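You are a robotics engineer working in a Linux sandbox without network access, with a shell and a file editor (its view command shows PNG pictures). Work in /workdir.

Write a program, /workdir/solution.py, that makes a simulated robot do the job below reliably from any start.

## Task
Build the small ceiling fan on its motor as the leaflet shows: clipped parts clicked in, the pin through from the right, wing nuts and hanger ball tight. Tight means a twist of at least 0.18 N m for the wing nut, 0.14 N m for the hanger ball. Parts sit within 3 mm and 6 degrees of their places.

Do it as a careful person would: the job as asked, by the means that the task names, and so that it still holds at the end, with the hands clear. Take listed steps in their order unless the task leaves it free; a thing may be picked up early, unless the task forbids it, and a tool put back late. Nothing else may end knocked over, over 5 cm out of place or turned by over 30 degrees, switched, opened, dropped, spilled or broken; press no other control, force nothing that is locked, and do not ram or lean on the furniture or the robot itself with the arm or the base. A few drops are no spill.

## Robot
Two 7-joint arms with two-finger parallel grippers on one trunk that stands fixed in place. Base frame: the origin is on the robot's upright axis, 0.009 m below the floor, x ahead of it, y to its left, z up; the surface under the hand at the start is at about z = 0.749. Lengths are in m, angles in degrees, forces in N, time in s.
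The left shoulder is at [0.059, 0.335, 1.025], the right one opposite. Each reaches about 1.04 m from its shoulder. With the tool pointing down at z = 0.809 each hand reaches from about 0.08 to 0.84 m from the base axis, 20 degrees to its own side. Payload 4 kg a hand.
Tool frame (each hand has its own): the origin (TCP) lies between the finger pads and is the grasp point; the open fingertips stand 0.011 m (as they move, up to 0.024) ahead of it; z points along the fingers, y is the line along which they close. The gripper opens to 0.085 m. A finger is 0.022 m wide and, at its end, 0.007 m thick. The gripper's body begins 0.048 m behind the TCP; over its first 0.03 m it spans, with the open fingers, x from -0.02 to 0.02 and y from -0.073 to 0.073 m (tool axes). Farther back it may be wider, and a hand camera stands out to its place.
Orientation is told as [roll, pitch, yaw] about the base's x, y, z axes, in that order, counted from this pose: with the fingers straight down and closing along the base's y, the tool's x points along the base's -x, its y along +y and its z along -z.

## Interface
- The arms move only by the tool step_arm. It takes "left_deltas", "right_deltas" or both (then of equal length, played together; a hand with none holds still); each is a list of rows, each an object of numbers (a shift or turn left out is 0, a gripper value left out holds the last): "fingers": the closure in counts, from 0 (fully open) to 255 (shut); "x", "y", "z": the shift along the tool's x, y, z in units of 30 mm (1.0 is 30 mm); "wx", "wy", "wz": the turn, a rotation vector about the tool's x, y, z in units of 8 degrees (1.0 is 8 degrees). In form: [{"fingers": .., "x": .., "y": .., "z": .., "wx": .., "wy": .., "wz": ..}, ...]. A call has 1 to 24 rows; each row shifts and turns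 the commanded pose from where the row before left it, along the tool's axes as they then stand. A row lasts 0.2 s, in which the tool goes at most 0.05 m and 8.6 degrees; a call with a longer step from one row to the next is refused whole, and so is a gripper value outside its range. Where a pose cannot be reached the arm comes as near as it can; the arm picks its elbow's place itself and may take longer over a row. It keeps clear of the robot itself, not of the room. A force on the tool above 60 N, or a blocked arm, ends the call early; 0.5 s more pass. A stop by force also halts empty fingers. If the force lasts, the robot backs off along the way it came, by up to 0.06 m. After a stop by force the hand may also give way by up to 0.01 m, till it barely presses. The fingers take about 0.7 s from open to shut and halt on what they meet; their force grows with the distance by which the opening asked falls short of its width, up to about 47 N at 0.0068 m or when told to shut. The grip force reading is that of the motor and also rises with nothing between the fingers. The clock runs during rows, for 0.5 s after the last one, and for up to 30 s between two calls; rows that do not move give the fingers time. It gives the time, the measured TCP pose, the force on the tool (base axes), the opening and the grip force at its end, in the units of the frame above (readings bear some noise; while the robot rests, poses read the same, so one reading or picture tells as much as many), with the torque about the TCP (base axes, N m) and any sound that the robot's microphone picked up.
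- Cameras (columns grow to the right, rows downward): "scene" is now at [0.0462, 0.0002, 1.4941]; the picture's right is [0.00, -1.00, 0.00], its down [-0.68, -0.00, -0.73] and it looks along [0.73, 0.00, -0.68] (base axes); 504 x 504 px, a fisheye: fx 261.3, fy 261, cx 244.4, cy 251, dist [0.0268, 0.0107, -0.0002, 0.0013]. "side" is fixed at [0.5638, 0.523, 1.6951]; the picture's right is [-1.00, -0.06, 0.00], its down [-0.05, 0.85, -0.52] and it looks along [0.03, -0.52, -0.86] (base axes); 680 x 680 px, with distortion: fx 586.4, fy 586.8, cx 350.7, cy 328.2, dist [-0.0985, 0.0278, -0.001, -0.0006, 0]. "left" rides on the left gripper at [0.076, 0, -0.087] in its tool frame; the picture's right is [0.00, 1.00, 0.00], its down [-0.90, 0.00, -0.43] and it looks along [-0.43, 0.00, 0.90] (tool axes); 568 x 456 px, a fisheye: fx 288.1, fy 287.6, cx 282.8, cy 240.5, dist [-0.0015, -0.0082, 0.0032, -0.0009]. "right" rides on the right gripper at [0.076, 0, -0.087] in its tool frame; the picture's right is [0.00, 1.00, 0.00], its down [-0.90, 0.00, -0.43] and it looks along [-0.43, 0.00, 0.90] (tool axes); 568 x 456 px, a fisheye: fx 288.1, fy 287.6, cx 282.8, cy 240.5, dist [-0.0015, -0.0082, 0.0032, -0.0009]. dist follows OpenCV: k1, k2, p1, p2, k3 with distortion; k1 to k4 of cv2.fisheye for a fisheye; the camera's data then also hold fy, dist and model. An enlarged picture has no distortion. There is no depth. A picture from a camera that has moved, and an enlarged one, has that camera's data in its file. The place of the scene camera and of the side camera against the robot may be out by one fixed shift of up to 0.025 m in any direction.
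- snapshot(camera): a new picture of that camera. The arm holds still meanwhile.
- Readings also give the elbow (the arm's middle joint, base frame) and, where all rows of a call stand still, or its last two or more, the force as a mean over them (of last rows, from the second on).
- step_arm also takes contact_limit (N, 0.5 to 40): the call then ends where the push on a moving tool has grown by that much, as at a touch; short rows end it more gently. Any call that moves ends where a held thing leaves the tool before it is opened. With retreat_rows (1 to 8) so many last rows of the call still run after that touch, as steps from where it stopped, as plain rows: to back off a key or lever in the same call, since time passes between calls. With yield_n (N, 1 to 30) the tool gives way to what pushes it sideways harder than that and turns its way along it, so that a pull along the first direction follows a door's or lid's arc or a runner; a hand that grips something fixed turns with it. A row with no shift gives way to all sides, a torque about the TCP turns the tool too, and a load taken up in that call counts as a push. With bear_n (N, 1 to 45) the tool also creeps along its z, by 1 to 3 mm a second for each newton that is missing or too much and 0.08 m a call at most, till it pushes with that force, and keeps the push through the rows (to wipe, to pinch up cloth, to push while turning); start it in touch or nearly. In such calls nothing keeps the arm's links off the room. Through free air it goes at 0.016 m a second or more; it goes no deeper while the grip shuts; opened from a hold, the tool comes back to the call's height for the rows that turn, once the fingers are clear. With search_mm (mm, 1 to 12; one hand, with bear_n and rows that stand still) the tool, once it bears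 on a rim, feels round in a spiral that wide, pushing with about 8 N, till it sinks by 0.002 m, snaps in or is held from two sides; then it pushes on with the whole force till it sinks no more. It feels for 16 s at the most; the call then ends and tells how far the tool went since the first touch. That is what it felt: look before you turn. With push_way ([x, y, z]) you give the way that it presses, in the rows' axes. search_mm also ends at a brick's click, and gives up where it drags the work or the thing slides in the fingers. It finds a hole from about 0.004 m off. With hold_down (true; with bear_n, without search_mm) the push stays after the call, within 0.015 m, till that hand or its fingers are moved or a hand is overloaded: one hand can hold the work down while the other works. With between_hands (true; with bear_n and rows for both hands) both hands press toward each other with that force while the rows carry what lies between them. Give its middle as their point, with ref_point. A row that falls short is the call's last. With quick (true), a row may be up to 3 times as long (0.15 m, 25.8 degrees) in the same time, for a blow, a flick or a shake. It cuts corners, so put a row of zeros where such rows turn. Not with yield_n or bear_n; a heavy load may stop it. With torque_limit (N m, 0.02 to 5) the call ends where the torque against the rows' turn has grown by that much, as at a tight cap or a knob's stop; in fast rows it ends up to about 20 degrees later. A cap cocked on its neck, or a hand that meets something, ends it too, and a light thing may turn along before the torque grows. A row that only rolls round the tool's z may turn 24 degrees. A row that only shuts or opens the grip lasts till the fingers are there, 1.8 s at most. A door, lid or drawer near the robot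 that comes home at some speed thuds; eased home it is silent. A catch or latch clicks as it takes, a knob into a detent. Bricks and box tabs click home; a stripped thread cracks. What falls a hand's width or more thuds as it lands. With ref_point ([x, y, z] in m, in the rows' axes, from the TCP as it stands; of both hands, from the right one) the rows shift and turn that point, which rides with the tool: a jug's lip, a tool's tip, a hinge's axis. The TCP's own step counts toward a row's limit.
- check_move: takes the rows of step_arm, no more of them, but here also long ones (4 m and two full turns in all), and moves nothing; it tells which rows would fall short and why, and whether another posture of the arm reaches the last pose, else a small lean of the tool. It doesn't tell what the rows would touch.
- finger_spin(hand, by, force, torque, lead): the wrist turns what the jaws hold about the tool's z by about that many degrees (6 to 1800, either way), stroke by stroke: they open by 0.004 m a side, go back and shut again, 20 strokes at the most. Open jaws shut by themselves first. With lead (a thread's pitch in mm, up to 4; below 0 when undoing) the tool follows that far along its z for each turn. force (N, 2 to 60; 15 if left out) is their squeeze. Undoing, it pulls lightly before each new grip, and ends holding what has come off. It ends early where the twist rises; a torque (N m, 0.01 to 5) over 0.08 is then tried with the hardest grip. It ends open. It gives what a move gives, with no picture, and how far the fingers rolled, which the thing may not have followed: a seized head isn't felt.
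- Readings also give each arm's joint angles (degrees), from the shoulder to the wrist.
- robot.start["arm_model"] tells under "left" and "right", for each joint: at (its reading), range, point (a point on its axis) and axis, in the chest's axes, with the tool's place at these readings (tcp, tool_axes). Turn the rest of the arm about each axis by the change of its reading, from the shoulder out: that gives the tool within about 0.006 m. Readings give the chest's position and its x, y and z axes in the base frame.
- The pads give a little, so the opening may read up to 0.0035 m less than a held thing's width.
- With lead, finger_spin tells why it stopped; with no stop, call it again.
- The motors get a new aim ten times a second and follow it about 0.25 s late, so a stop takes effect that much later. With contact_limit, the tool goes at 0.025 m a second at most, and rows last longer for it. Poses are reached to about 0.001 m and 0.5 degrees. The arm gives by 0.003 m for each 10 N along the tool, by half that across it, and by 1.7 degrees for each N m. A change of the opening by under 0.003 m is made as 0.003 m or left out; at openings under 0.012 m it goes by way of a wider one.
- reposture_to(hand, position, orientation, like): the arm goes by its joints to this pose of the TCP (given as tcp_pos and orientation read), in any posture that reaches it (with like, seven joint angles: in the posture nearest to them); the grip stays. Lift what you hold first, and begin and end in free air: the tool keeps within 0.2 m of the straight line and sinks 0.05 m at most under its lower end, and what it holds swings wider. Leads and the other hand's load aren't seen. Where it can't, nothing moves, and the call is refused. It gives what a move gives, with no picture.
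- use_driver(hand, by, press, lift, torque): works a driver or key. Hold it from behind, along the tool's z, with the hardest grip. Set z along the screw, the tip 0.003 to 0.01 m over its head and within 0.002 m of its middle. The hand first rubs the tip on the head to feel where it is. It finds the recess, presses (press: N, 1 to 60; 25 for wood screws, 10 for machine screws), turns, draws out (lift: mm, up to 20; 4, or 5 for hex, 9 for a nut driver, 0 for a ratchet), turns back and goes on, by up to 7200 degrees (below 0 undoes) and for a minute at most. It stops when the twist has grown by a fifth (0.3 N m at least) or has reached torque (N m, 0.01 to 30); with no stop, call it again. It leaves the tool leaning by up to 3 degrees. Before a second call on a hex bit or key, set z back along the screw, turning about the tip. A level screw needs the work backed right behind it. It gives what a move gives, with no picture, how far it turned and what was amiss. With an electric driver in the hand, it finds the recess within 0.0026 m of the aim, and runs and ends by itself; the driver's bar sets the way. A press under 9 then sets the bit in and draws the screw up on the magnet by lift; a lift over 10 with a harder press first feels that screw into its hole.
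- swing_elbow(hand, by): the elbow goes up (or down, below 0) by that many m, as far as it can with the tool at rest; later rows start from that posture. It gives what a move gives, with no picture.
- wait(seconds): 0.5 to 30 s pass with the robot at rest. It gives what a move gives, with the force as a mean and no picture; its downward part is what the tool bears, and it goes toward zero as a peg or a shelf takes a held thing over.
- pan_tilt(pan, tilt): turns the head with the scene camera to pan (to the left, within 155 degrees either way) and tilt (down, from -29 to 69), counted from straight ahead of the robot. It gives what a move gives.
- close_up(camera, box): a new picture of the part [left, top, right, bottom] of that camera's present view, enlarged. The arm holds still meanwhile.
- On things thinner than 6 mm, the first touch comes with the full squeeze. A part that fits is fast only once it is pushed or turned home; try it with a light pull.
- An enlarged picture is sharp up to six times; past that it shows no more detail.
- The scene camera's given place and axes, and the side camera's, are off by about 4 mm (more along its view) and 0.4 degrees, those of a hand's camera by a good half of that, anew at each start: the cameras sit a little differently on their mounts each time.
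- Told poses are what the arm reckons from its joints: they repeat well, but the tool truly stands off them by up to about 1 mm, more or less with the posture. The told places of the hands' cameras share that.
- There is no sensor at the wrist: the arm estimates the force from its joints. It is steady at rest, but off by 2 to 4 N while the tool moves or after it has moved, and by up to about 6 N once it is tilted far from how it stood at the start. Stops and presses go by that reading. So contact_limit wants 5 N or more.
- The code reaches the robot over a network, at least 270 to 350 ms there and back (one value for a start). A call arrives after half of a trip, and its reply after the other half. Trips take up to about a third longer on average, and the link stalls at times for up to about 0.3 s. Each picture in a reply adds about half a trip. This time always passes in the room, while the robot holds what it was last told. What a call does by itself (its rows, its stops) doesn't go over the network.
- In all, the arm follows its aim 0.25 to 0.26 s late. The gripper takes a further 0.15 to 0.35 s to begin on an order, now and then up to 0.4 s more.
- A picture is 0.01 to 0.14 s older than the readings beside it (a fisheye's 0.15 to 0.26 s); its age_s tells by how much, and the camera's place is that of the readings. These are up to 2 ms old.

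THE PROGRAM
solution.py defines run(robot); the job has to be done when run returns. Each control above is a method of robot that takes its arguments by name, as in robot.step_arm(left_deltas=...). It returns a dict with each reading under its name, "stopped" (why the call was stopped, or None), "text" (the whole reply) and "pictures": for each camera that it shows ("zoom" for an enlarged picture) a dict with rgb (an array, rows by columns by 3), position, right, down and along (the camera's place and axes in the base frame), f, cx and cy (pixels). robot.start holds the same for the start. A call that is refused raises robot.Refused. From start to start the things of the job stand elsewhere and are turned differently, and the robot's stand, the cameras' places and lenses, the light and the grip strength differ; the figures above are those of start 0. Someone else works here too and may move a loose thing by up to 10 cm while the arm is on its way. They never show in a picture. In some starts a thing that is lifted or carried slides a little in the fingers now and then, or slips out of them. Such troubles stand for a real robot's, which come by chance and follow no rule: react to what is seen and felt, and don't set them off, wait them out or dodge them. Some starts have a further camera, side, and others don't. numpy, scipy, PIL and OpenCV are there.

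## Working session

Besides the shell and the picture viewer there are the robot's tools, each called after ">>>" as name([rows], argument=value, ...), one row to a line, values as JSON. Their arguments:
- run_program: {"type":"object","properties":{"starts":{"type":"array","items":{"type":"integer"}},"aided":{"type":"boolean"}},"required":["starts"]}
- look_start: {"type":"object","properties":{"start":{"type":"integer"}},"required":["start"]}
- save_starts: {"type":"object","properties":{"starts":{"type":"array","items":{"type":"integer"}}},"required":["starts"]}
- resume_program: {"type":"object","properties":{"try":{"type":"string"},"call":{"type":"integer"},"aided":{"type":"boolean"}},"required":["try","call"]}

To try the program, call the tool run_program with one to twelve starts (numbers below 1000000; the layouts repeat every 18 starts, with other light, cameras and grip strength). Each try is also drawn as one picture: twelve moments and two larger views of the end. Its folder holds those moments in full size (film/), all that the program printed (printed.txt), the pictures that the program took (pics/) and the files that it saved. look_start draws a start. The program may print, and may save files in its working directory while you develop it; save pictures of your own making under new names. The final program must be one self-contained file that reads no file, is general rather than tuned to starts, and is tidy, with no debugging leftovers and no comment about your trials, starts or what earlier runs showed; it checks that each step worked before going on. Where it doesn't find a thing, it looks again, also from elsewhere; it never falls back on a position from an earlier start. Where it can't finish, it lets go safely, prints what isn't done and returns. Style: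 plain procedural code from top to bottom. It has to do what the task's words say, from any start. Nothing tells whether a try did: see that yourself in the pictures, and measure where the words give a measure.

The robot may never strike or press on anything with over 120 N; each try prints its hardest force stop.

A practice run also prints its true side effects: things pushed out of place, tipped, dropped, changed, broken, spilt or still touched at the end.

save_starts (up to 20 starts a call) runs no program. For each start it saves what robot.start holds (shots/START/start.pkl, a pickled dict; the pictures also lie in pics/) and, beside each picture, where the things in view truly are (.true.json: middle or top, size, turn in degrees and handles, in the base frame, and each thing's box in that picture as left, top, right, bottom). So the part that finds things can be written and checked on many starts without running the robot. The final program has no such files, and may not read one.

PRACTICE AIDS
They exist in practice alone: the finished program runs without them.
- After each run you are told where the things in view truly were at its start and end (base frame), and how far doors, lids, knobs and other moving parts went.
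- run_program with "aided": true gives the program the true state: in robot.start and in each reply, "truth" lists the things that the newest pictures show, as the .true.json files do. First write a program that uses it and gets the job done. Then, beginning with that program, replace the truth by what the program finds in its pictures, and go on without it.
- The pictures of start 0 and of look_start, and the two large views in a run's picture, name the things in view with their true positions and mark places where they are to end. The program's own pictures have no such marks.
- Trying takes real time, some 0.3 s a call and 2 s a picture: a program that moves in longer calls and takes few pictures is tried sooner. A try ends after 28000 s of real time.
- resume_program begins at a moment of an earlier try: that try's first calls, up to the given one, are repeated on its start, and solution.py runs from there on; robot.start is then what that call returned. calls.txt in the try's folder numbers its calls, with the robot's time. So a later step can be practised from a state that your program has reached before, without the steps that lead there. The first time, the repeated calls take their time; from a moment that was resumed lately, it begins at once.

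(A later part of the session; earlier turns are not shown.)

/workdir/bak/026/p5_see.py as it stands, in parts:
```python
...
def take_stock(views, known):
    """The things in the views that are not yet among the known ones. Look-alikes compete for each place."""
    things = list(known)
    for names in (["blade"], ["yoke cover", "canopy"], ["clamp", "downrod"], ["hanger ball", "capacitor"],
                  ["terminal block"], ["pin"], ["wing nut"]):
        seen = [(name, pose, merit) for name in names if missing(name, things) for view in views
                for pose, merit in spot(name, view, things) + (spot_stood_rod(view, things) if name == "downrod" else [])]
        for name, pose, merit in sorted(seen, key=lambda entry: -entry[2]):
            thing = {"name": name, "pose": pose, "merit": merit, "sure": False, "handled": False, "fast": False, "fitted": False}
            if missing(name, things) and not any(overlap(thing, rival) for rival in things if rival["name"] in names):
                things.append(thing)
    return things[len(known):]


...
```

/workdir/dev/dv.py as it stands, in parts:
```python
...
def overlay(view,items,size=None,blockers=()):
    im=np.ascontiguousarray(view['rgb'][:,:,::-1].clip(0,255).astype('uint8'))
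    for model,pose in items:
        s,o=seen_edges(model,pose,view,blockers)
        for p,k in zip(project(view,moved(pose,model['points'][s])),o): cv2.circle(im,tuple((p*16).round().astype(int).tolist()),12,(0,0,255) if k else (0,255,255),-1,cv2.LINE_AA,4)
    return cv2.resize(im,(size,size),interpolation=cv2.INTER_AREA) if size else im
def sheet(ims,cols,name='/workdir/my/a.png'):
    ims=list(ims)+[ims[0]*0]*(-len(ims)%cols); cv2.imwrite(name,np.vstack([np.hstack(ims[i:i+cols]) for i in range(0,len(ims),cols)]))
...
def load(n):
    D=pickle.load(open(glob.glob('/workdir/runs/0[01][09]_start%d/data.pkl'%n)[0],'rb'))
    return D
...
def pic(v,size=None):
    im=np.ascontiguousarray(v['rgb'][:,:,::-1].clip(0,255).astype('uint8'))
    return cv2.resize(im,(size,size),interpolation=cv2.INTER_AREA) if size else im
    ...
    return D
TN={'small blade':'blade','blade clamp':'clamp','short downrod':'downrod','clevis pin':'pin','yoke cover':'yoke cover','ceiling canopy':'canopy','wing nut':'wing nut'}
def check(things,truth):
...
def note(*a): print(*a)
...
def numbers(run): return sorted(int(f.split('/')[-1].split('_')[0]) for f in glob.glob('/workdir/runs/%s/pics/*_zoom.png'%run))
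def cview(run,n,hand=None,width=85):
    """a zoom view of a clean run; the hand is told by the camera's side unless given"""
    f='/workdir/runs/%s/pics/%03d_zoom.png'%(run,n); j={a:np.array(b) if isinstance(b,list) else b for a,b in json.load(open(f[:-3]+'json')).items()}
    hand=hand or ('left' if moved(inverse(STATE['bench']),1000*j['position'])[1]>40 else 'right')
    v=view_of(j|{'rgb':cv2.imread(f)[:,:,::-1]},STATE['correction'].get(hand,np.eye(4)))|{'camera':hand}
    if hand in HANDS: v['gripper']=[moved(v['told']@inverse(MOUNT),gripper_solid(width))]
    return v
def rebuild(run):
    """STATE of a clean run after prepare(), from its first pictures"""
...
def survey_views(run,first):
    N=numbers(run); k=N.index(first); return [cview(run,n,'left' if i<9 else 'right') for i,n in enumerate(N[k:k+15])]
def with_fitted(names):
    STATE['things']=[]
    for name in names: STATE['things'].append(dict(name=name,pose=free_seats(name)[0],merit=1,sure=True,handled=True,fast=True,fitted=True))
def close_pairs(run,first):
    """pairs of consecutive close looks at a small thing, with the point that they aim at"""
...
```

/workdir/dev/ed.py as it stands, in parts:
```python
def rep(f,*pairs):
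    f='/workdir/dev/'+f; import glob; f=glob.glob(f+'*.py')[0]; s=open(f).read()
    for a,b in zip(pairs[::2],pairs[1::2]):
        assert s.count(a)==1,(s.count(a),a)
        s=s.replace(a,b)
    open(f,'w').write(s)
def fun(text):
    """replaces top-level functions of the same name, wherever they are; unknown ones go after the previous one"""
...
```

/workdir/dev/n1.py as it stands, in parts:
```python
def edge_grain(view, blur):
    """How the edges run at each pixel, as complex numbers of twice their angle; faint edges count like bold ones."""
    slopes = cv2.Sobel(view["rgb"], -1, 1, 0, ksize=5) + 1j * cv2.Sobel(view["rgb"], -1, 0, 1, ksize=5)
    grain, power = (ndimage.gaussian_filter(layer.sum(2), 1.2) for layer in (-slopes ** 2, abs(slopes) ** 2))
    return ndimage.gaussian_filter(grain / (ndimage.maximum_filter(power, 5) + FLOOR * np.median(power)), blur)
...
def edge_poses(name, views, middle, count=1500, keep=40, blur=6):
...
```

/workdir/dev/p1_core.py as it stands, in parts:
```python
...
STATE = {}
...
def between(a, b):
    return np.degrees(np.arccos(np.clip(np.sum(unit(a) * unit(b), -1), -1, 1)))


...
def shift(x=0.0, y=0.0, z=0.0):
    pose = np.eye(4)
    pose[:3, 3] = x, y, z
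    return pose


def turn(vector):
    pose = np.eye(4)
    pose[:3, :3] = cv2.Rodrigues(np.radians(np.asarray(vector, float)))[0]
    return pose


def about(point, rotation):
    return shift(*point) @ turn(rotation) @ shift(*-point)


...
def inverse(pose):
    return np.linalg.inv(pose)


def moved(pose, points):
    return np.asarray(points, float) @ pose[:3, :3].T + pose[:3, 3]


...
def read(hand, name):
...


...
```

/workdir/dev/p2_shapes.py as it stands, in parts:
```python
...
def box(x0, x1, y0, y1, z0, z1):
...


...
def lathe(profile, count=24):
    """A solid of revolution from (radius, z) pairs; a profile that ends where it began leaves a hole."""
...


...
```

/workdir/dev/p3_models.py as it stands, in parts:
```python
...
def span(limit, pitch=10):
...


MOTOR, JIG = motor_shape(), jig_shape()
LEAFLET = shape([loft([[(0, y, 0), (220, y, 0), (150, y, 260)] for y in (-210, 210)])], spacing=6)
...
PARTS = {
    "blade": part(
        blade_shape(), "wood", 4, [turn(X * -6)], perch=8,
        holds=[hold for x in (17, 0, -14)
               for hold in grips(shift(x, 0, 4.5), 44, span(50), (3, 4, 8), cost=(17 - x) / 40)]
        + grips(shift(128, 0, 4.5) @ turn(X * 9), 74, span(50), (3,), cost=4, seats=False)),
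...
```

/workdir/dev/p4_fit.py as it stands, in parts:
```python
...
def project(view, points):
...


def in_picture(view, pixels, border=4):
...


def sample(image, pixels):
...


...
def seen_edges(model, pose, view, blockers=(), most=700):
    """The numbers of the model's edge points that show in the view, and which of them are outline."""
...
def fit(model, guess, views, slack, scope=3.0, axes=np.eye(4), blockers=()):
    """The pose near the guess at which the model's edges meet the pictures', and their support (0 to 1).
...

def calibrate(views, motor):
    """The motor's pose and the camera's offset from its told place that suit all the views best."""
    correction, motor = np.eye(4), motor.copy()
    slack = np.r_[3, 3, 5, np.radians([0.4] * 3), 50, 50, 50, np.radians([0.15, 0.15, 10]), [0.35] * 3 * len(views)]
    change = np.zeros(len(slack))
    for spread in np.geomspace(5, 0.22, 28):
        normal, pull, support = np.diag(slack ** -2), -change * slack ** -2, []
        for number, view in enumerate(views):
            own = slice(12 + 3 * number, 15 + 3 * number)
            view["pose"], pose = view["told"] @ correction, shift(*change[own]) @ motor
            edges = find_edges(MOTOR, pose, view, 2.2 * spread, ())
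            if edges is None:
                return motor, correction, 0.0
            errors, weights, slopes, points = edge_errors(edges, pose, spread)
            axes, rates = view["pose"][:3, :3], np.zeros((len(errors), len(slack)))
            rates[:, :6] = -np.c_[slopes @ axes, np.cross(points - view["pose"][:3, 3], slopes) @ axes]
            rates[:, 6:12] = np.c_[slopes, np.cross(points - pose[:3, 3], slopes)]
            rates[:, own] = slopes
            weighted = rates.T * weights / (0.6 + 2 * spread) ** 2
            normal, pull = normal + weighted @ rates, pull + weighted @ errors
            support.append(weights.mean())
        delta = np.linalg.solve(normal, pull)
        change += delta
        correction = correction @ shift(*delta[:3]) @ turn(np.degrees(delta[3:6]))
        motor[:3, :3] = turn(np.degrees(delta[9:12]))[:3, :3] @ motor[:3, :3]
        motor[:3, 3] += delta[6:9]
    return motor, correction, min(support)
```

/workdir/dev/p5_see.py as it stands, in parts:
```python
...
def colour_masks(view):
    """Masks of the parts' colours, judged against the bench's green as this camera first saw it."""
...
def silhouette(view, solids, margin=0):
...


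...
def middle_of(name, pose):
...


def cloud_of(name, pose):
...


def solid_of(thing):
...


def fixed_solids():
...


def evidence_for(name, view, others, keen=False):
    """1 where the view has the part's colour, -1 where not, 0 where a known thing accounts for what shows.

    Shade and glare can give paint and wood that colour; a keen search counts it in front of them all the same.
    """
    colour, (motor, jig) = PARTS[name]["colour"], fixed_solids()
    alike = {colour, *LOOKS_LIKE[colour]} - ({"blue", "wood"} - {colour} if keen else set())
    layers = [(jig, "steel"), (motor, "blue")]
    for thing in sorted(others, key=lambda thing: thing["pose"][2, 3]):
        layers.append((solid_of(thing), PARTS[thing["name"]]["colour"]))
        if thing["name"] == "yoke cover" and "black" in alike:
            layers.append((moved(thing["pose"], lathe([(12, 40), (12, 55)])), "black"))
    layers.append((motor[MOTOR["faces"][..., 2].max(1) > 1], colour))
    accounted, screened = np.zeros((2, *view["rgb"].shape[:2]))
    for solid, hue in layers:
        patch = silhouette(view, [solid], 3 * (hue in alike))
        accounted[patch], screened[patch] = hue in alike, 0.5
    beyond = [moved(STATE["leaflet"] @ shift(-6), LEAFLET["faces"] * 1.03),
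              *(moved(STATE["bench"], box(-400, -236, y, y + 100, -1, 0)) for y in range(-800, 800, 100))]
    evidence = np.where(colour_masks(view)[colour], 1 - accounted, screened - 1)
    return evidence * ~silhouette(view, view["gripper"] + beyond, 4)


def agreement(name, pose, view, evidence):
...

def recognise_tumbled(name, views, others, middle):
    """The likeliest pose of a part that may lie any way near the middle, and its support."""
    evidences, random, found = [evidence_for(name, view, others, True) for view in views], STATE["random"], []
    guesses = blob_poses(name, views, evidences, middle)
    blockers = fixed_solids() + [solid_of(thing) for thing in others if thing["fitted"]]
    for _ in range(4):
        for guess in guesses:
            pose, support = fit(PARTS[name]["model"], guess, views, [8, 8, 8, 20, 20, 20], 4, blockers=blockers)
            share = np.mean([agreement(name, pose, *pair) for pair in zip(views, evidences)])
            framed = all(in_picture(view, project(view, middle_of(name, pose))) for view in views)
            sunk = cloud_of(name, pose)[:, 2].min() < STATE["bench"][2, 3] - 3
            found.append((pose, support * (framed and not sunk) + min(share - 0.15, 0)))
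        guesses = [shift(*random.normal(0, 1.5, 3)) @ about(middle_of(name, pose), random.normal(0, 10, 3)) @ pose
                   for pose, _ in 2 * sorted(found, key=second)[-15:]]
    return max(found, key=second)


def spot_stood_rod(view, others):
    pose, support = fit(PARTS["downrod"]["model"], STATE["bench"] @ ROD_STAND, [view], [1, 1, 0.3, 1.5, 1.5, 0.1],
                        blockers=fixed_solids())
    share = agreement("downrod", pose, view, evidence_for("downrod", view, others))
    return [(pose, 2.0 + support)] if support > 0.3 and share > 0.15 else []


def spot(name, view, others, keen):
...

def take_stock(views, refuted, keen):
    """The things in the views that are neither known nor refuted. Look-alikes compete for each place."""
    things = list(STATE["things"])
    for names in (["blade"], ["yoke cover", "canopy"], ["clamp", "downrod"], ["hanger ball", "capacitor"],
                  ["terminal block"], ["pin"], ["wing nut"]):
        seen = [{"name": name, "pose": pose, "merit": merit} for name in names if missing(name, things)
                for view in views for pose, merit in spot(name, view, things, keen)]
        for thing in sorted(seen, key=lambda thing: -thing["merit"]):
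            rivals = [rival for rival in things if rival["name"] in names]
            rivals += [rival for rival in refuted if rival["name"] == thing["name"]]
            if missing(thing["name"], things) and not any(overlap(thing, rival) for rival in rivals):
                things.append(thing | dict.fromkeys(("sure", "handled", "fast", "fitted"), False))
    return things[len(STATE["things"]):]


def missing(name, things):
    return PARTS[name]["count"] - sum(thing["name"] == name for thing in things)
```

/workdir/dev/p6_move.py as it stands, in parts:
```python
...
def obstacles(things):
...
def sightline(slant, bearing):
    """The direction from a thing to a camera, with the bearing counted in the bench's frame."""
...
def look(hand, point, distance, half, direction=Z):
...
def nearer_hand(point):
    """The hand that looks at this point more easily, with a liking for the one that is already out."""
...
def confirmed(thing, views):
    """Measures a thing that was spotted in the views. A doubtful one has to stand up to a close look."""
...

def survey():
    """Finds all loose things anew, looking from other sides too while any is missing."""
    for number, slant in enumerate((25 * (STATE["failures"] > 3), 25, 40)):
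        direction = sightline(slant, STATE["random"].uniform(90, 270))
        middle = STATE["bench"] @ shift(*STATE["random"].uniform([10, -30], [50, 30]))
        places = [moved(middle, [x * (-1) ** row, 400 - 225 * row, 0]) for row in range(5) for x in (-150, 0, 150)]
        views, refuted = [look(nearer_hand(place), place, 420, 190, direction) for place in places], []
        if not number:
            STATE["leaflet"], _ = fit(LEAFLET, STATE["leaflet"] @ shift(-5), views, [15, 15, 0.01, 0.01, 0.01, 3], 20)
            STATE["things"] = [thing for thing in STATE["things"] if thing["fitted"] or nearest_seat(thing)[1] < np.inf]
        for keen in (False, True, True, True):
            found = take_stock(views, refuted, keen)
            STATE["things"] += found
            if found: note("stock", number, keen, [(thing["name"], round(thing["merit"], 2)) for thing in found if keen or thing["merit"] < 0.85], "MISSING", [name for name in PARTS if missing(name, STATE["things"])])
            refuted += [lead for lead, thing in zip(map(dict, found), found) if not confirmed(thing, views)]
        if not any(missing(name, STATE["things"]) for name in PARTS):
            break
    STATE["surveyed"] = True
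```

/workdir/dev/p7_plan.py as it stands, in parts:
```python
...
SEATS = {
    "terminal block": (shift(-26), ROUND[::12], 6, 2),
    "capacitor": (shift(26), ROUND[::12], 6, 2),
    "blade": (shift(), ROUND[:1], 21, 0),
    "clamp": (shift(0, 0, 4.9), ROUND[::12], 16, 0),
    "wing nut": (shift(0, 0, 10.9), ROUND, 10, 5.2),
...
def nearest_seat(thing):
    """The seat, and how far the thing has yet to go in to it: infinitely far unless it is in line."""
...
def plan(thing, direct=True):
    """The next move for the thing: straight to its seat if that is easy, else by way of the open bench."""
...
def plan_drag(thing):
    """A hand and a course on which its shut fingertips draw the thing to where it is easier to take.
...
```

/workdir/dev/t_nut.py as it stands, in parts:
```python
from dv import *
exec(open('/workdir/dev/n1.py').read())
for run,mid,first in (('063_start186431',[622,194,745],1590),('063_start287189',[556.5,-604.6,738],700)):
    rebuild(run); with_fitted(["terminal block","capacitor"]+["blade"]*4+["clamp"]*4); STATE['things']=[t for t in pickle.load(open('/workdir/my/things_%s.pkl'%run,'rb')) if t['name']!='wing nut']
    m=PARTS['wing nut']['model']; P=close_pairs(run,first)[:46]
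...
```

View /workdir/my/a.png

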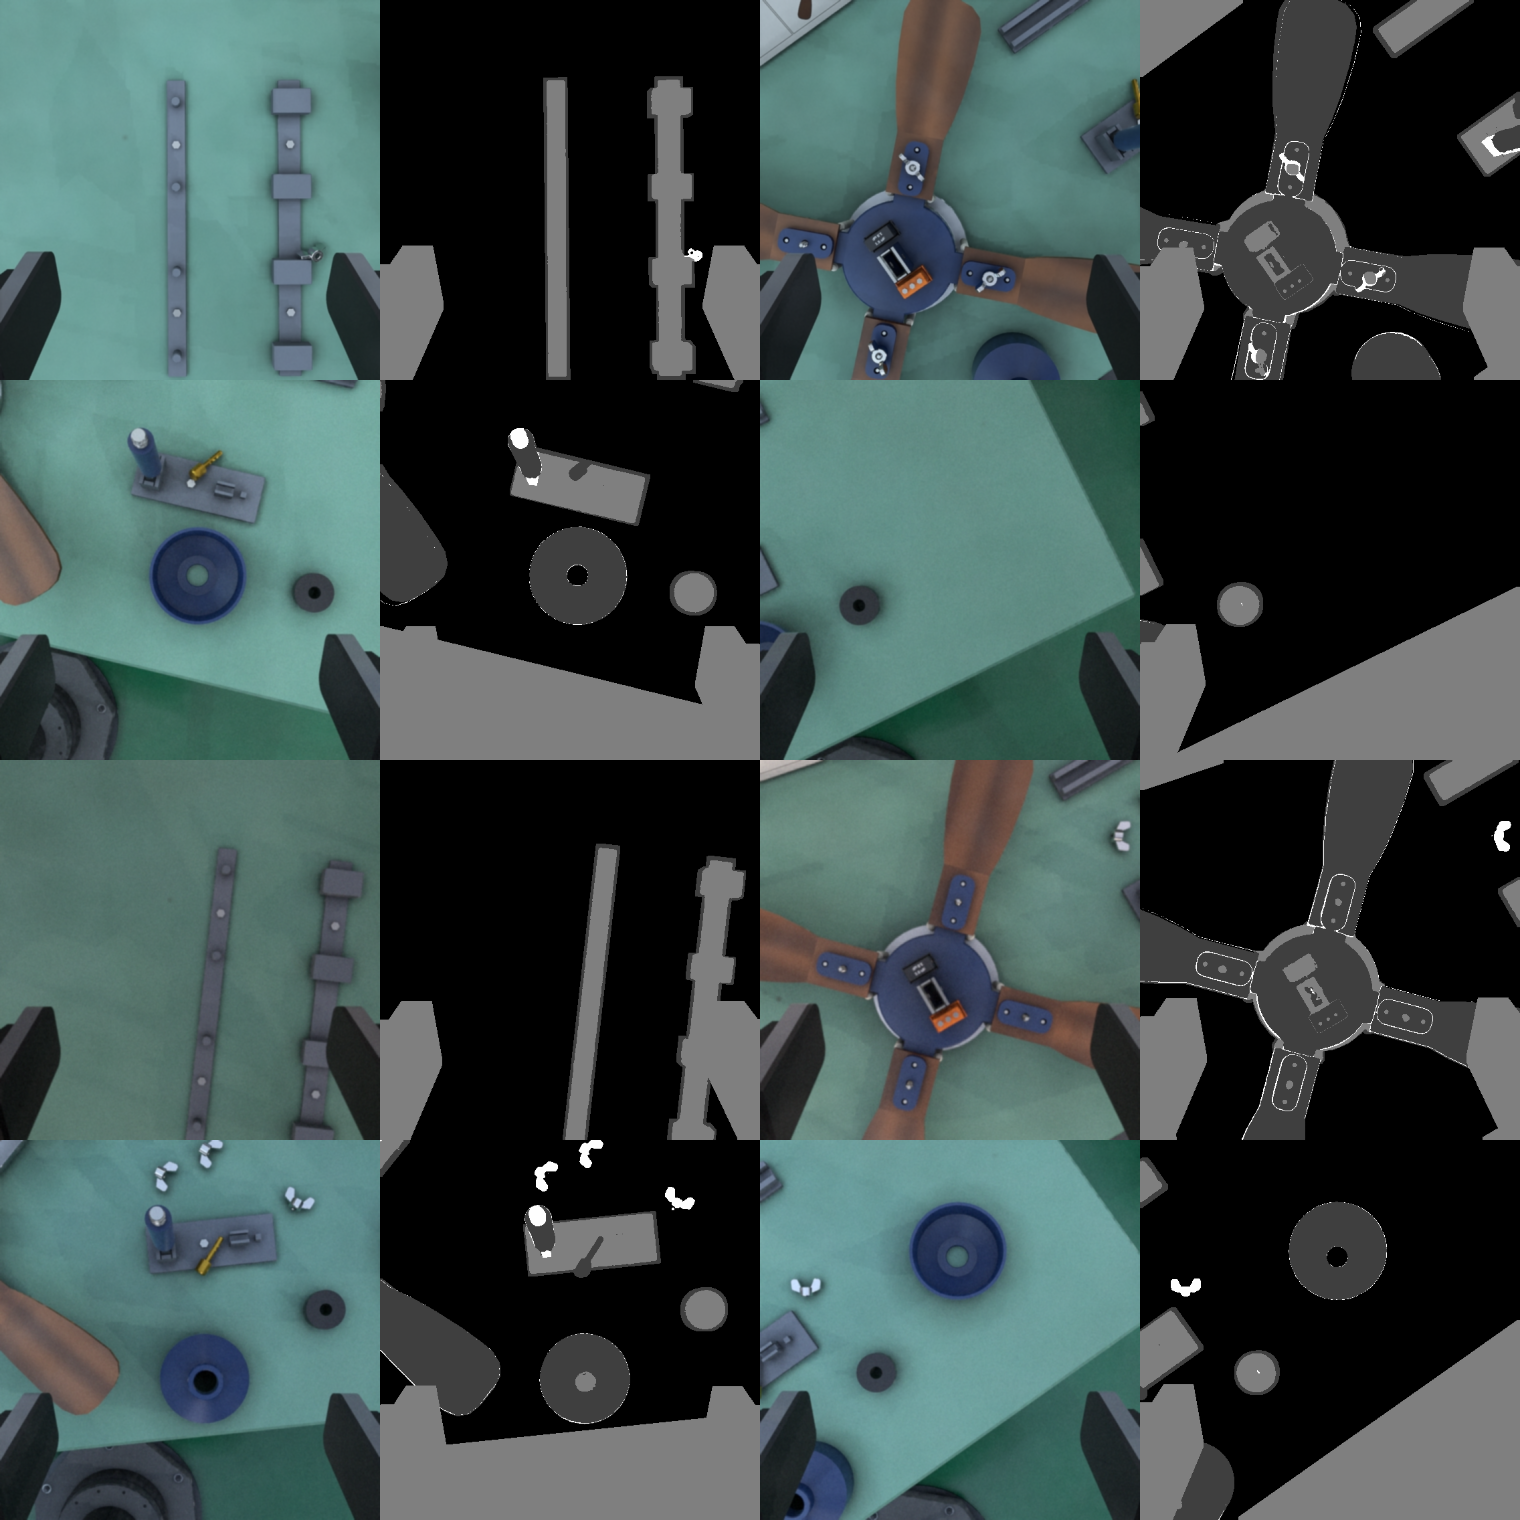

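```bash
cd /workdir; cat >> dev/n1.py <<'EOF'


def stray_edges(view, things):
    known = [(MOTOR, STATE["motor"]), (JIG, STATE["bench"])] + [(PARTS[thing["name"]]["model"], thing["pose"]) for thing in things]
    pixels = project(view, np.concatenate([moved(pose, model["points"]) for model, pose in known]))
    steps = cv2.morphologyEx(np.log(view["rgb"] + 25), cv2.MORPH_GRADIENT, np.ones((3, 3))).max(2)
    accounted = np.zeros(steps.shape, np.uint8)
    accounted[tuple(pixels[in_picture(view, pixels, 0)].round().astype(int).T[::-1])] = 1
    accounted = cv2.dilate(accounted, cv2.getStructuringElement(cv2.MORPH_ELLIPSE, (9, 9))) > 0
    beyond = [moved(STATE["leaflet"] @ shift(-6), LEAFLET["faces"] * 1.03), *(moved(STATE["bench"], box(-400, -236, y, y + 100, -1, 0)) for y in range(-800, 800, 100))]
    return (np.clip(steps - 0.12, 0, 0.25) * ~accounted * ~silhouette(view, view["gripper"] + beyond, 6)).astype(np.float32)


def stray_map(views, things):
    grid = moved(STATE["bench"], np.stack(np.meshgrid([10, 68], np.arange(-230, 400, 4), np.arange(-700, 620, 4), indexing="ij"), -1)[..., [1, 2, 0]])
    total = 0
    for view in views:
        pixels = project(view, grid)
        density = cv2.GaussianBlur(stray_edges(view, things), (0, 0), 8)
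        total += np.array([sample(density, layer) for layer in pixels]) * in_picture(view, pixels)
    return grid, total
def survey_starts(run, first):
    N=[n for n in numbers(run) if n>=first]; F=[json.load(open('/workdir/runs/%s/pics/%03d_zoom.json'%(run,n)))['f'] for n in N]; out=[]; i=0
    while i<len(N)-15:
        if all(540<f<680 for f in F[i:i+15]): out.append(N[i]); i+=15
        else: i+=1
    return out
EOF
./P <<'EOF'
from dv import *
exec(open('/workdir/dev/n1.py').read())
ims=[]
for run,first,mid in (('063_start186431',1594,[622,194,745]),('063_start287189',1840,[556.5,-604.6,738])):
    rebuild(run); with_fitted(["terminal block","capacitor"]+["blade"]*4+["clamp"]*4); STATE['things']+=[t for t in pickle.load(open('/workdir/my/things_%s.pkl'%run,'rb')) if t['name']!='wing nut']
    S=survey_starts(run,first); print(S)
    for s in S[:6]:
        V=survey_views(run,s); t=time.time(); g,m=stray_map(V,STATE['things'])
        pk=(m==ndimage.maximum_filter(m,(3,9,9)))&(m>0); o=np.argsort(-m[pk])[:9]
        print(s,' '.join('%s%s:%.0f'%('TRUE'*int(np.linalg.norm(p-mid)<20),tuple(moved(inverse(STATE['bench']),p).round().astype(int).tolist()),1000*v) for p,v in zip(g[pk][o],m[pk][o])).replace(', ',','),'%.1f'%(time.time()-t))
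        if s==S[0]:
            for k in (5,7,11,13): ims+=[cv2.resize(np.maximum(pic(V[k])//2,np.dstack([(stray_edges(V[k],STATE['things'])*1000).astype('uint8')]*3)*np.uint8([0,1,1])),(380,380))]
sheet(ims,4)
EOF
```

```text
[1594, 1698, 1890, 1963, 2131, 2500, 2587]
1594 TRUE(-46,240,10):411 (2,-304,10):403 (-138,-184,68):137 (6,-272,68):131 (62,-68,68):105 (182,-140,68):101 (26,0,68):98 (-54,60,68):75 (-66,-60,68):65 0.5
1698 TRUE(-46,240,10):439 (2,-308,10):287 (134,-688,10):156 (86,-632,68):152 (38,-688,10):141 (42,-636,68):131 (-50,284,68):119 (-70,284,68):112 (246,-688,10):106 0.6
1890 TRUE(-46,240,10):309 (-2,-304,10):187 (-122,-168,68):116 (178,-136,68):100 (66,-64,68):96 (-150,108,68):90 (-66,64,68):87 (-58,-52,68):78 (138,84,68):72 0.5
1963 (-2,-308,10):351 TRUE(-46,240,10):307 (-130,-176,68):134 (-54,56,68):118 (70,-64,68):114 (-18,-332,68):106 (170,-128,68):97 (30,-296,68):96 (-154,116,68):90 0.6
2131 TRUE(-46,240,10):431 (2,-300,10):255 (62,-688,10):133 (102,-688,10):130 (150,-688,10):128 (82,-632,68):122 (114,-632,68):122 (-142,172,10):108 (-62,288,68):106 0.6
2500 (-2,-304,10):370 (70,-68,10):155 TRUE(-46,236,10):150 (26,0,68):149 (-66,64,68):136 (-174,128,68):121 (-30,-280,10):115 (-34,-320,68):115 (-26,-364,68):102 0.6
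[2107, 2197, 2387, 2734, 3013, 3468]
2107 TRUE(-14,-540,10):236 (-46,-292,10):222 (14,-536,68):145 (62,-72,68):130 (2,-8,68):117 (-66,64,68):104 (26,0,68):91 (-138,-184,68):72 (22,-32,10):72 0.5
2197 (66,-688,10):152 (18,-688,10):133 (38,-624,68):111 TRUE(-14,-532,10):106 (166,-628,68):104 (202,-688,10):103 (-42,-688,10):99 (-42,-628,68):99 (-66,-628,68):99 0.6
2387 (-42,-296,10):287 TRUE(-14,-536,10):224 (14,-532,68):133 (54,-52,68):109 (-66,68,68):102 (-62,-68,68):77 (26,0,68):68 (-162,120,68):64 (-138,-184,68):62 0.6
2734 (-42,-296,10):347 (-74,-688,10):108 (34,-688,10):103 (2,-688,10):102 (-6,-640,68):102 (150,-636,68):99 (-74,-640,68):98 (194,-688,10):98 (102,-688,10):96 0.6
3013 (-46,-292,10):281 (82,-688,10):160 (-74,-688,10):109 (-38,-688,10):109 (14,-688,10):104 (186,-640,68):100 (78,-640,68):97 (-74,-640,68):97 (234,-688,10):96 0.6
3468 (-46,-292,10):227 (190,-688,10):149 (126,-636,68):147 (30,-688,10):139 (38,-636,68):136 (74,-636,68):134 (86,-688,10):134 (126,-688,10):131 (230,-636,68):107 0.6
```

View /workdir/my/a.png

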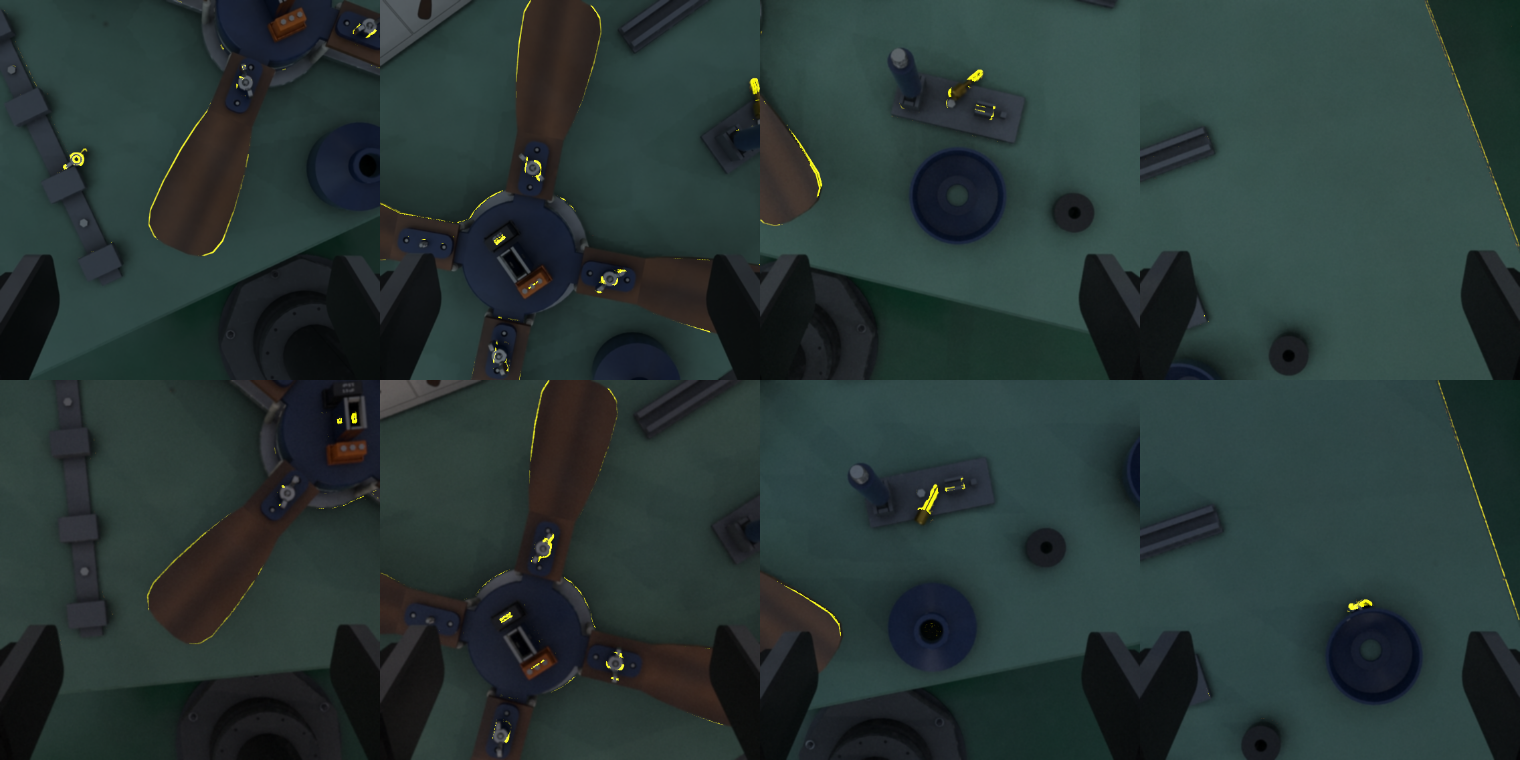

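```bash
cd /workdir; cat dev/ed.py | head -40; mkdir -p bak/063src; cp dev/p*.py bak/063src/; ./P <<'EOF'
from ed import *
rep('p4', '''def calibrate(views, motor):''', '''def edge_grain(view, faintest):
    """How the edges run at each pixel, as complex numbers of twice their angle and of size 1 at most.

    Edges count in full once they are well above so many times the picture's noise.
    """
    slopes = cv2.Sobel(view["rgb"], -1, 1, 0, ksize=5) + 1j * cv2.Sobel(view["rgb"], -1, 0, 1, ksize=5)
    grain, power = (ndimage.gaussian_filter(layer.sum(2), 1.2) for layer in (-slopes ** 2, abs(slopes) ** 2))
    return grain / (ndimage.maximum_filter(power, 5) + faintest ** 2 * np.median(power) + 1)


def edge_marks(model, pose, view, blockers, most):
    """The pixels of the model's edge points that show, and the factors that make a matching grain real."""
    shown, _ = seen_edges(model, pose, view, blockers, most)
    points = model["points"][shown]
    pixels, ahead = project(view, moved(pose, np.array([points, points + 0.1 * model["ways"][shown]])))
    return pixels, np.exp(-2j * np.angle((ahead - pixels) @ [1, 1j]))


def alignment(model, pose, view, grain, blockers):
    """How well the picture's edges run along the model's (0 to 1); the more is hidden, the less it can be."""
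    (pixels, factors), (unblocked, _) = (edge_marks(model, pose, view, solids, 300) for solids in (blockers, ()))
    matches = grain[tuple(np.round(pixels).astype(int).T[::-1])] * factors
    total = np.sum(matches.real + abs(matches) * np.cos(2 * np.angle(matches)))
    return max(total, 0) / (len(pixels) + len(unblocked) + 1)


def calibrate(views, motor):''')
rep('p5', '''def evidence_for(name, view, others, keen=False):''', '''def out_of_bounds(view):
    """Where the view shows the gripper, the leaflet or what is before the bench's edge."""
    return silhouette(view, [*view["gripper"], moved(STATE["leaflet"] @ shift(-6), LEAFLET["faces"] * 1.03),
                             *(moved(STATE["bench"], box(-400, -236, y, y + 100, -1, 0)) for y in span(800, 100))], 4)


def evidence_for(name, view, others, keen=False):''',
'''    beyond = [moved(STATE["leaflet"] @ shift(-6), LEAFLET["faces"] * 1.03),
              *(moved(STATE["bench"], box(-400, -236, y, y + 100, -1, 0)) for y in range(-800, 800, 100))]
    evidence = np.where(colour_masks(view)[colour], 1 - accounted, screened - 1)
    return evidence * ~silhouette(view, view["gripper"] + beyond, 4)
''', '''    return np.where(colour_masks(view)[colour], 1 - accounted, screened - 1) * ~out_of_bounds(view)
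''',
'''lathe([(12, 40), (12, 55)])), "black"))
''', '''lathe([(12, 40), (12, 55)])), "black"))
        if thing["name"] == "downrod" and colour == "steel":
            layers.append((solid_of(thing), "steel"))
''',
'''def recognise_tumbled(name, views, others, middle):''', '''def edge_poses(name, views, grains, middle, count=2500):
    """Poses near the middle, turned any way, whose edges best follow the grain in all the views."""
    kind, cell, slide, found = PARTS[name], 7, 20, []
    offsets = np.stack(np.meshgrid(*[np.arange(-15, 16, 1.25)] * 3), -1).reshape(-1, 3)
    slides = np.array([project(view, middle + offsets) - project(view, middle) for view in views])
    slides = np.round(slides / cell).astype(int).clip(-slide, slide) + slide
    maps = [np.pad(ndimage.gaussian_filter(grain, 6)[::cell, ::cell], slide + 1) for grain in grains]
    windows = np.lib.stride_tricks.sliding_window_view(np.complex64(maps), (2 * slide + 1,) * 2, (1, 2))
    for spin in Rotation.from_quat(STATE["random"].normal(size=(count, 4))).as_rotvec(degrees=True):
        pose, scores = shift(*middle) @ turn(spin) @ shift(*-kind["middle"]), np.zeros(len(offsets))
        for view, window, cells in zip(views, windows, slides):
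            pixels, factors = edge_marks(kind["model"], pose, view, (), 60)
            columns, rows = np.round(pixels / cell).astype(int).T + 1
            scores += np.tensordot(factors, window[rows, columns], 1).real[tuple(cells.T[::-1])] / (len(rows) + 1)
        found.append((shift(*offsets[scores.argmax()]) @ pose, scores.max()))
    return [pose for pose, _ in sorted(found, key=second)[-40:]]


def recognise_tumbled(name, views, others, middle):''')
fun('''def recognise_tumbled(name, views, others, middle):
    """The likeliest pose of a part that may lie any way near the middle, and its support.

    A wing nut mirrors the colours round it, so it is told by its edges alone.
    """
    model, mirrors, random, found = PARTS[name]["model"], name == "wing nut", STATE["random"], []
    clues = [edge_grain(view, 2.5) if mirrors else evidence_for(name, view, others, True) for view in views]
    guesses = (edge_poses if mirrors else blob_poses)(name, views, clues, middle)
    blockers = fixed_solids() + [solid_of(thing) for thing in others if thing["fitted"] or mirrors]
    for _ in range(4):
        for guess in guesses:
            pose, support = fit(model, guess, views, [8, 8, 8, 20, 20, 20], 3 if mirrors else 4, blockers=blockers)
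            if mirrors:
                share = np.mean([alignment(model, pose, *pair, blockers) for pair in zip(views, clues)])
                support = min(np.sqrt(support * share), 1.2 * share)
            else:
                support += min(np.mean([agreement(name, pose, *pair) for pair in zip(views, clues)]) - 0.15, 0)
            framed = all(in_picture(view, project(view, middle_of(name, pose))) for view in views)
            sunk = cloud_of(name, pose)[:, 2].min() < STATE["bench"][2, 3] - 3
            found.append((pose, support * (framed and not sunk)))
        guesses = [shift(*random.normal(0, 1.5, 3)) @ about(middle_of(name, pose), random.normal(0, 10, 3)) @ pose
                   for pose, _ in 2 * sorted(found, key=second)[-15:]]
    return max(found, key=second)
''')
rep('p5', '''def take_stock(views, refuted, keen):''', '''def new_thing(name, pose, merit):
    return {"name": name, "pose": pose, "merit": merit} | dict.fromkeys(("sure", "handled", "fast", "fitted"), False)


def take_stock(views, refuted, keen):''',
'''        seen = [{"name": name, "pose": pose, "merit": merit} for name in names if missing(name, things)''',
'''        seen = [new_thing(name, pose, merit) for name in names if missing(name, things)''',
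'''things.append(thing | dict.fromkeys(("sure", "handled", "fast", "fitted"), False))''', '''things.append(thing)''',
'''def missing(name, things):''', '''def stray_edges(view):
    """How dense the edges are that no known thing accounts for; those that all run one way do not count."""
    points = [moved(STATE["motor"], MOTOR["points"]), moved(STATE["bench"], JIG["points"]),
              *(moved(thing["pose"], PARTS[thing["name"]]["model"]["points"]) for thing in STATE["things"])]
    pixels, known = project(view, np.concatenate(points)), out_of_bounds(view)
    known[tuple(np.round(pixels[in_picture(view, pixels)]).astype(int).T[::-1])] = True
    grain = edge_grain(view, 10) * (ndimage.distance_transform_edt(~known) > 4.5)
    return np.float32(ndimage.gaussian_filter(abs(grain), 8) - abs(ndimage.gaussian_filter(grain, 8)))


def suspects(views, refuted):
    """A missing small part, if any, at the place on the bench or the fan where the views show most stray edges."""
    names = [name for name in SEATS if missing(name, STATE["things"]) and PARTS[name]["radius"] < 30]
    if not names:
        return []
    places = moved(STATE["bench"], np.stack(np.meshgrid(np.arange(-230, 400, 4), span(680, 4), [10, 66]), -1))
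    places, density = places.reshape(len(places), -1, 3), 0
    for view in views:
        pixels = project(view, places)
        density += sample(stray_edges(view), pixels) * in_picture(view, pixels)
    for lead in refuted:
        density *= np.linalg.norm(places - middle_of(lead["name"], lead["pose"]), axis=2) > 22
    place = places.reshape(-1, 3)[density.argmax()]
    return [new_thing(names[0], shift(*place - PARTS[names[0]]["middle"]), 0.0)]


def missing(name, things):''')
fun('''def survey():
    """Finds all loose things anew, looking from other sides too and following weaker leads while any is missing."""
    bearing, refuted = STATE["random"].uniform(90, 270), []
    for number, slant in enumerate((25 * (STATE["failures"] > 3) * (STATE["failures"] % 2), 30, -30)):
        direction = sightline(slant, bearing)
        middle = STATE["bench"] @ shift(*STATE["random"].uniform([10, -30], [50, 30]))
        places = [moved(middle, [x * (-1) ** row, 400 - 225 * row, 0]) for row in range(5) for x in (-150, 0, 150)]
        views = [look(nearer_hand(place), place, 420, 190, direction) for place in places]
        if not number:
            STATE["leaflet"], _ = fit(LEAFLET, STATE["leaflet"] @ shift(-5), views, [15, 15, 0.01, 0.01, 0.01, 3], 20)
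            STATE["things"] = [thing for thing in STATE["things"] if thing["fitted"] or nearest_seat(thing)[1] < np.inf]
        for effort in range(6):
            found = take_stock(views, refuted, effort > 0) if effort < 4 else suspects(views, refuted)
            STATE["things"] += found
            if found: note("stock", number, effort, [(thing["name"], round(thing["merit"], 2), moved(inverse(STATE["bench"]), middle_of(thing["name"], thing["pose"])).round()) for thing in found if effort or thing["merit"] < 0.85], "MISSING", [name for name in PARTS if missing(name, STATE["things"])])
            refuted += [lead for lead, thing in zip(map(dict, found), found) if not confirmed(thing, views)]
        if not any(missing(name, STATE["things"]) for name in PARTS):
            break
    STATE["surveyed"] = True
''')
EOF
sed -n '/^def survey_starts/,$p' dev/n1.py >> dev/dv.py
cat > dev/t_nut.py <<'EOF'
from dv import *
for run,mid,first in (('063_start186431',[622,194,745],1590),('063_start287189',[556.5,-604.6,738],700)):
    rebuild(run); with_fitted(["terminal block","capacitor"]+["blade"]*4+["clamp"]*4); STATE['things']+=[t for t in pickle.load(open('/workdir/my/things_%s.pkl'%run,'rb')) if t['name']!='wing nut']
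    P=[p for p in close_pairs(run,first) if p[0] in (970,1315,866,1785,1056,2029,2749,1955,1112,2308,1081,1661,2109,2740,1223,1120,1679,790,2700,978,1397,1231)]
    for a,b,aim in P[int(sys.argv[1])::2]:
        hand='left' if aim[1]>0 else 'right'; V=[cview(run,n,hand) for n in (a,b)]; t=time.time()
        p,c=recognise_tumbled('wing nut',V,STATE['things'],aim)
        print(run[-3:],a,'TRUE' if np.linalg.norm(aim-mid)<30 else '',moved(inverse(STATE['bench']),aim).round(),'c%.2f'%c,'e%.1f'%np.linalg.norm(middle_of('wing nut',p)-(mid if np.linalg.norm(aim-mid)<30 else aim)),'tilt%.0f'%between(p[:3,2],Z),'%.0fs'%(time.time()-t),flush=True)
        if np.linalg.norm(aim-mid)<30: pickle.dump(p,open('/workdir/my/nut_%s.pkl'%run,'wb'))
EOF
cd dev; export OMP_NUM_THREADS=1 OPENBLAS_NUM_THREADS=1; (timeout 570 python3 t_nut.py 0 > /tmp/a.txt 2>&1 & timeout 570 python3 t_nut.py 1 > /tmp/b.txt 2>&1; wait); cat /tmp/a.txt /tmp/b.txt | sort -t c -k2 | cut -c1-100
```

```text
def rep(f,*pairs):
    f='/workdir/dev/'+f; import glob; f=glob.glob(f+'*.py')[0]; s=open(f).read()
    for a,b in zip(pairs[::2],pairs[1::2]):
        assert s.count(a)==1,(s.count(a),a)
        s=s.replace(a,b)
    open(f,'w').write(s)
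def fun(text):
    """replaces top-level functions of the same name, wherever they are; unknown ones go after the previous one"""
    import re,glob
    prev=None
    for body in re.split(r'\n\n\n(?=def )',text.strip('\n')):
        name=re.match(r'def (\w+)',body).group(1)
        def find(n):
            for f in sorted(glob.glob('/workdir/dev/p[0-9]*.py')):
                s=open(f).read(); m=re.search(r'^def %s\(.*?(?=\n\n\n\S|\n*\Z)'%n,s,re.S|re.M)
                if m: return f,s,m
        r=find(name)
        if r: f,s,m=r; s=s[:m.start()]+body+s[m.end():]
        else: f,s,m=find(prev); s=s[:m.end()]+'\n\n\n'+body+s[m.end():]
        open(f,'w').write(s); prev=name
def drop(*names):
    import re,glob
    for n in names:
        for f in sorted(glob.glob('/workdir/dev/p[0-9]*.py')):
            s=open(f).read(); t=re.sub(r'\n\n\ndef %s\(.*?(?=\n\n\n\S|\n*\Z)'%n,'',s,flags=re.S)
            if t!=s: open(f,'w').write(t); break
        else: print('not found',n)
def after(anchor,*names):
    """moves these functions behind the anchor function"""
    import re,glob
    get=lambda n:[m.group(0) for f in sorted(glob.glob('/workdir/dev/p[0-9]*.py')) if (m:=re.search(r'^def %s\(.*?(?=\n\n\n\S|\n*\Z)'%n,open(f).read(),re.S|re.M))][0]
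    text='\n\n\n'.join(map(get,(anchor,)+names)); drop(*names); fun(text)
189 1231  [ -29. -246.   16.] c0.14 e13.6 tilt84 22s
189 790  [-10.  61.  13.] c0.15 e19.6 tilt91 22s
189 1397  [ -56. -236.    7.] c0.16 e13.8 tilt105 21s
189 978  [-18. -84.  10.] c0.16 e29.1 tilt93 23s
189 1315  [ -37. -244.   14.] c0.18 e19.8 tilt100 23s
189 970  [ 550. -437.    7.] c0.19 e21.4 tilt42 23s
189 1120  [ 63. -62.  61.] c0.21 e17.2 tilt109 22s
189 866  [ 549. -483.    7.] c0.23 e17.4 tilt44 23s
431 1679  [ -40. -248.    8.] c0.24 e13.4 tilt90 22s
431 2749  [62. 61. 63.] c0.26 e8.0 tilt104 21s
431 1785  [ -33. -261.    8.] c0.27 e26.7 tilt90 22s
189 1056 TRUE [ -31. -546.   10.] c0.29 e0.7 tilt118 23s
431 2029 TRUE [-45. 242.  10.] c0.32 e1.5 tilt155 22s
189 2700 TRUE [ -17. -548.   13.] c0.33 e0.2 tilt119 23s
431 2740 TRUE [-44. 241.   7.] c0.33 e1.5 tilt153 21s
189 1112  [  79. -492.    7.] c0.33 e3.0 tilt113 22s
431 1955 TRUE [-45. 243.   9.] c0.34 e0.3 tilt156 23s
431 1661 TRUE [-47. 244.  12.] c0.35 e0.5 tilt155 24s
431 2308 TRUE [-47. 241.   8.] c0.35 e0.6 tilt155 22s
431 2109 TRUE [-46. 241.  10.] c0.35 e0.8 tilt156 21s
189 1081  [  41. -252.    9.] c0.35 e2.8 tilt91 24s
189 1223  [ 62. -63.  70.] c0.40 e4.7 tilt1 23s
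```

```bash
cd /workdir; export OMP_NUM_THREADS=1 OPENBLAS_NUM_THREADS=1; ./P > /tmp/a.txt 2>&1 <<'EOF' &
from dv import *
run='063_start186431'; ims=[]
rebuild(run); with_fitted(["terminal block","capacitor"]+["blade"]*4+["clamp"]*4); STATE['things']+=[t for t in pickle.load(open('/workdir/my/things_%s.pkl'%run,'rb')) if t['name']!='wing nut']
m=PARTS['wing nut']['model']; bl=fixed_solids()+[solid_of(t) for t in STATE['things']]; K=KDTree(obstacles(STATE['things']))
for a,b,aim in [p for p in close_pairs(run,1590) if p[0] in (1679,2749,1785,1661)]:
    V=[cview(run,n,'left' if aim[1]>0 else 'right') for n in (a,b)]; p,c=recognise_tumbled('wing nut',V,STATE['things'],aim)
    print(a,c,[len(seen_edges(m,p,v,bl)[0])/len(seen_edges(m,p,v)[0]) for v in V],(K.query(cloud_of('wing nut',p))[0]<2).mean())
    ims+=[overlay(v,[(m,p)],300,bl) for v in V]
sheet(ims,4)
EOF
./P <<'EOF'
from dv import *
import glob
start=pickle.load(open('/workdir/shots/404814/start.pkl','rb'))
for run,first,mid in (('063_start186431',1594,[622,194,745]),('063_start287189',1840,[556.5,-604.6,738])):
    rebuild(run); STATE.update(start=start,reading=start); with_fitted(["terminal block","capacitor"]+["blade"]*4+["clamp"]*4); STATE['things']+=[t for t in pickle.load(open('/workdir/my/things_%s.pkl'%run,'rb')) if t['name']!='wing nut']
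    for s in survey_starts(run,first)[:4]:
        V=survey_views(run,s); R=[]; t=time.time()
        for k in range(4): R+=suspects(V,R)
        print(s,[('TRUE'*int(np.linalg.norm(middle_of('wing nut',r['pose'])-mid)<20),moved(inverse(STATE['bench']),middle_of('wing nut',r['pose'])).round().tolist()) for r in R],round(time.time()-t))
    nut=new_thing('wing nut',pickle.load(open('/workdir/my/nut_%s.pkl'%run,'rb')),1); STATE['things'].append(nut); t=time.time()
    mv=plan(nut); print(time.time()-t)
    if np.isinf(mv['cost']):
        try: plan_drag(nut)
        except Failed as f: print(f)
    else: print('lean',between((nut['pose']@mv['pose'])[:3,2],-Z), 'y tilt',(nut['pose']@mv['pose'])[2,1])
EOF
wait; cat /tmp/a.txt
```

```text
1594 [('TRUE', [-42.0, 236.0, 9.0]), ('', [6.0, -304.0, 9.0]), ('', [-54.0, 224.0, 65.0]), ('', [-50.0, 256.0, 65.0])] 9
1698 [('TRUE', [-42.0, 236.0, 9.0]), ('', [2.0, -308.0, 9.0]), ('', [-66.0, 252.0, 65.0]), ('', [-46.0, 284.0, 65.0])] 9
1890 [('TRUE', [-42.0, 236.0, 9.0]), ('', [-50.0, 228.0, 65.0]), ('', [-50.0, 260.0, 65.0]), ('', [10.0, -308.0, 9.0])] 9
1963 [('TRUE', [-42.0, 236.0, 9.0]), ('', [2.0, -308.0, 9.0]), ('', [-50.0, 232.0, 65.0]), ('', [-50.0, 260.0, 65.0])] 9
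plan wing nut {'hand': 'left', 'cost': np.float64(21.146195087429604), 'final': np.False_, 'seats': True, 'width': 31, 'take': [array([0., 0., 1.]), np.int64(38)], 'put': [array([0., 0., 1.]), np.int64(45)]}
3.541720390319824
lean 10.984055764853627 y tilt -0.18266186536490717
2107 [('TRUE', [-14.0, -540.0, 9.0]), ('', [14.0, -536.0, 65.0]), ('', [62.0, -72.0, 65.0]), ('', [-10.0, -540.0, 65.0])] 9
2197 [('', [238.0, -664.0, 65.0]), ('', [42.0, -668.0, 65.0]), ('', [-190.0, -672.0, 65.0]), ('TRUE', [-18.0, -524.0, 9.0])] 9
2387 [('TRUE', [-14.0, -540.0, 9.0]), ('', [10.0, -536.0, 65.0]), ('', [-66.0, 68.0, 65.0]), ('', [-58.0, 84.0, 9.0])] 9
2734 [('', [-70.0, 64.0, 65.0]), ('', [-70.0, 52.0, 9.0]), ('', [-30.0, -328.0, 9.0]), ('', [-18.0, -116.0, 9.0])] 9
plan wing nut {'hand': None, 'cost': inf, 'final': None, 'seats': None, 'width': None, 'take': None, 'put': None}
18.513569355010986
the wing nut can be neither taken nor drawn out
1661 0.35129424517711744 [0.990909090909091, 1.0] 0.022222222222222223
1679 0.192963986913867 [0.5391705069124424, 0.357487922705314] 0.5111111111111111
1785 0.19119862125554365 [0.13551401869158877, 0.4789473684210526] 0.4461538461538462
2749 0.2524856854774659 [0.5471698113207547, 0.5933014354066986] 0.5982905982905983
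```

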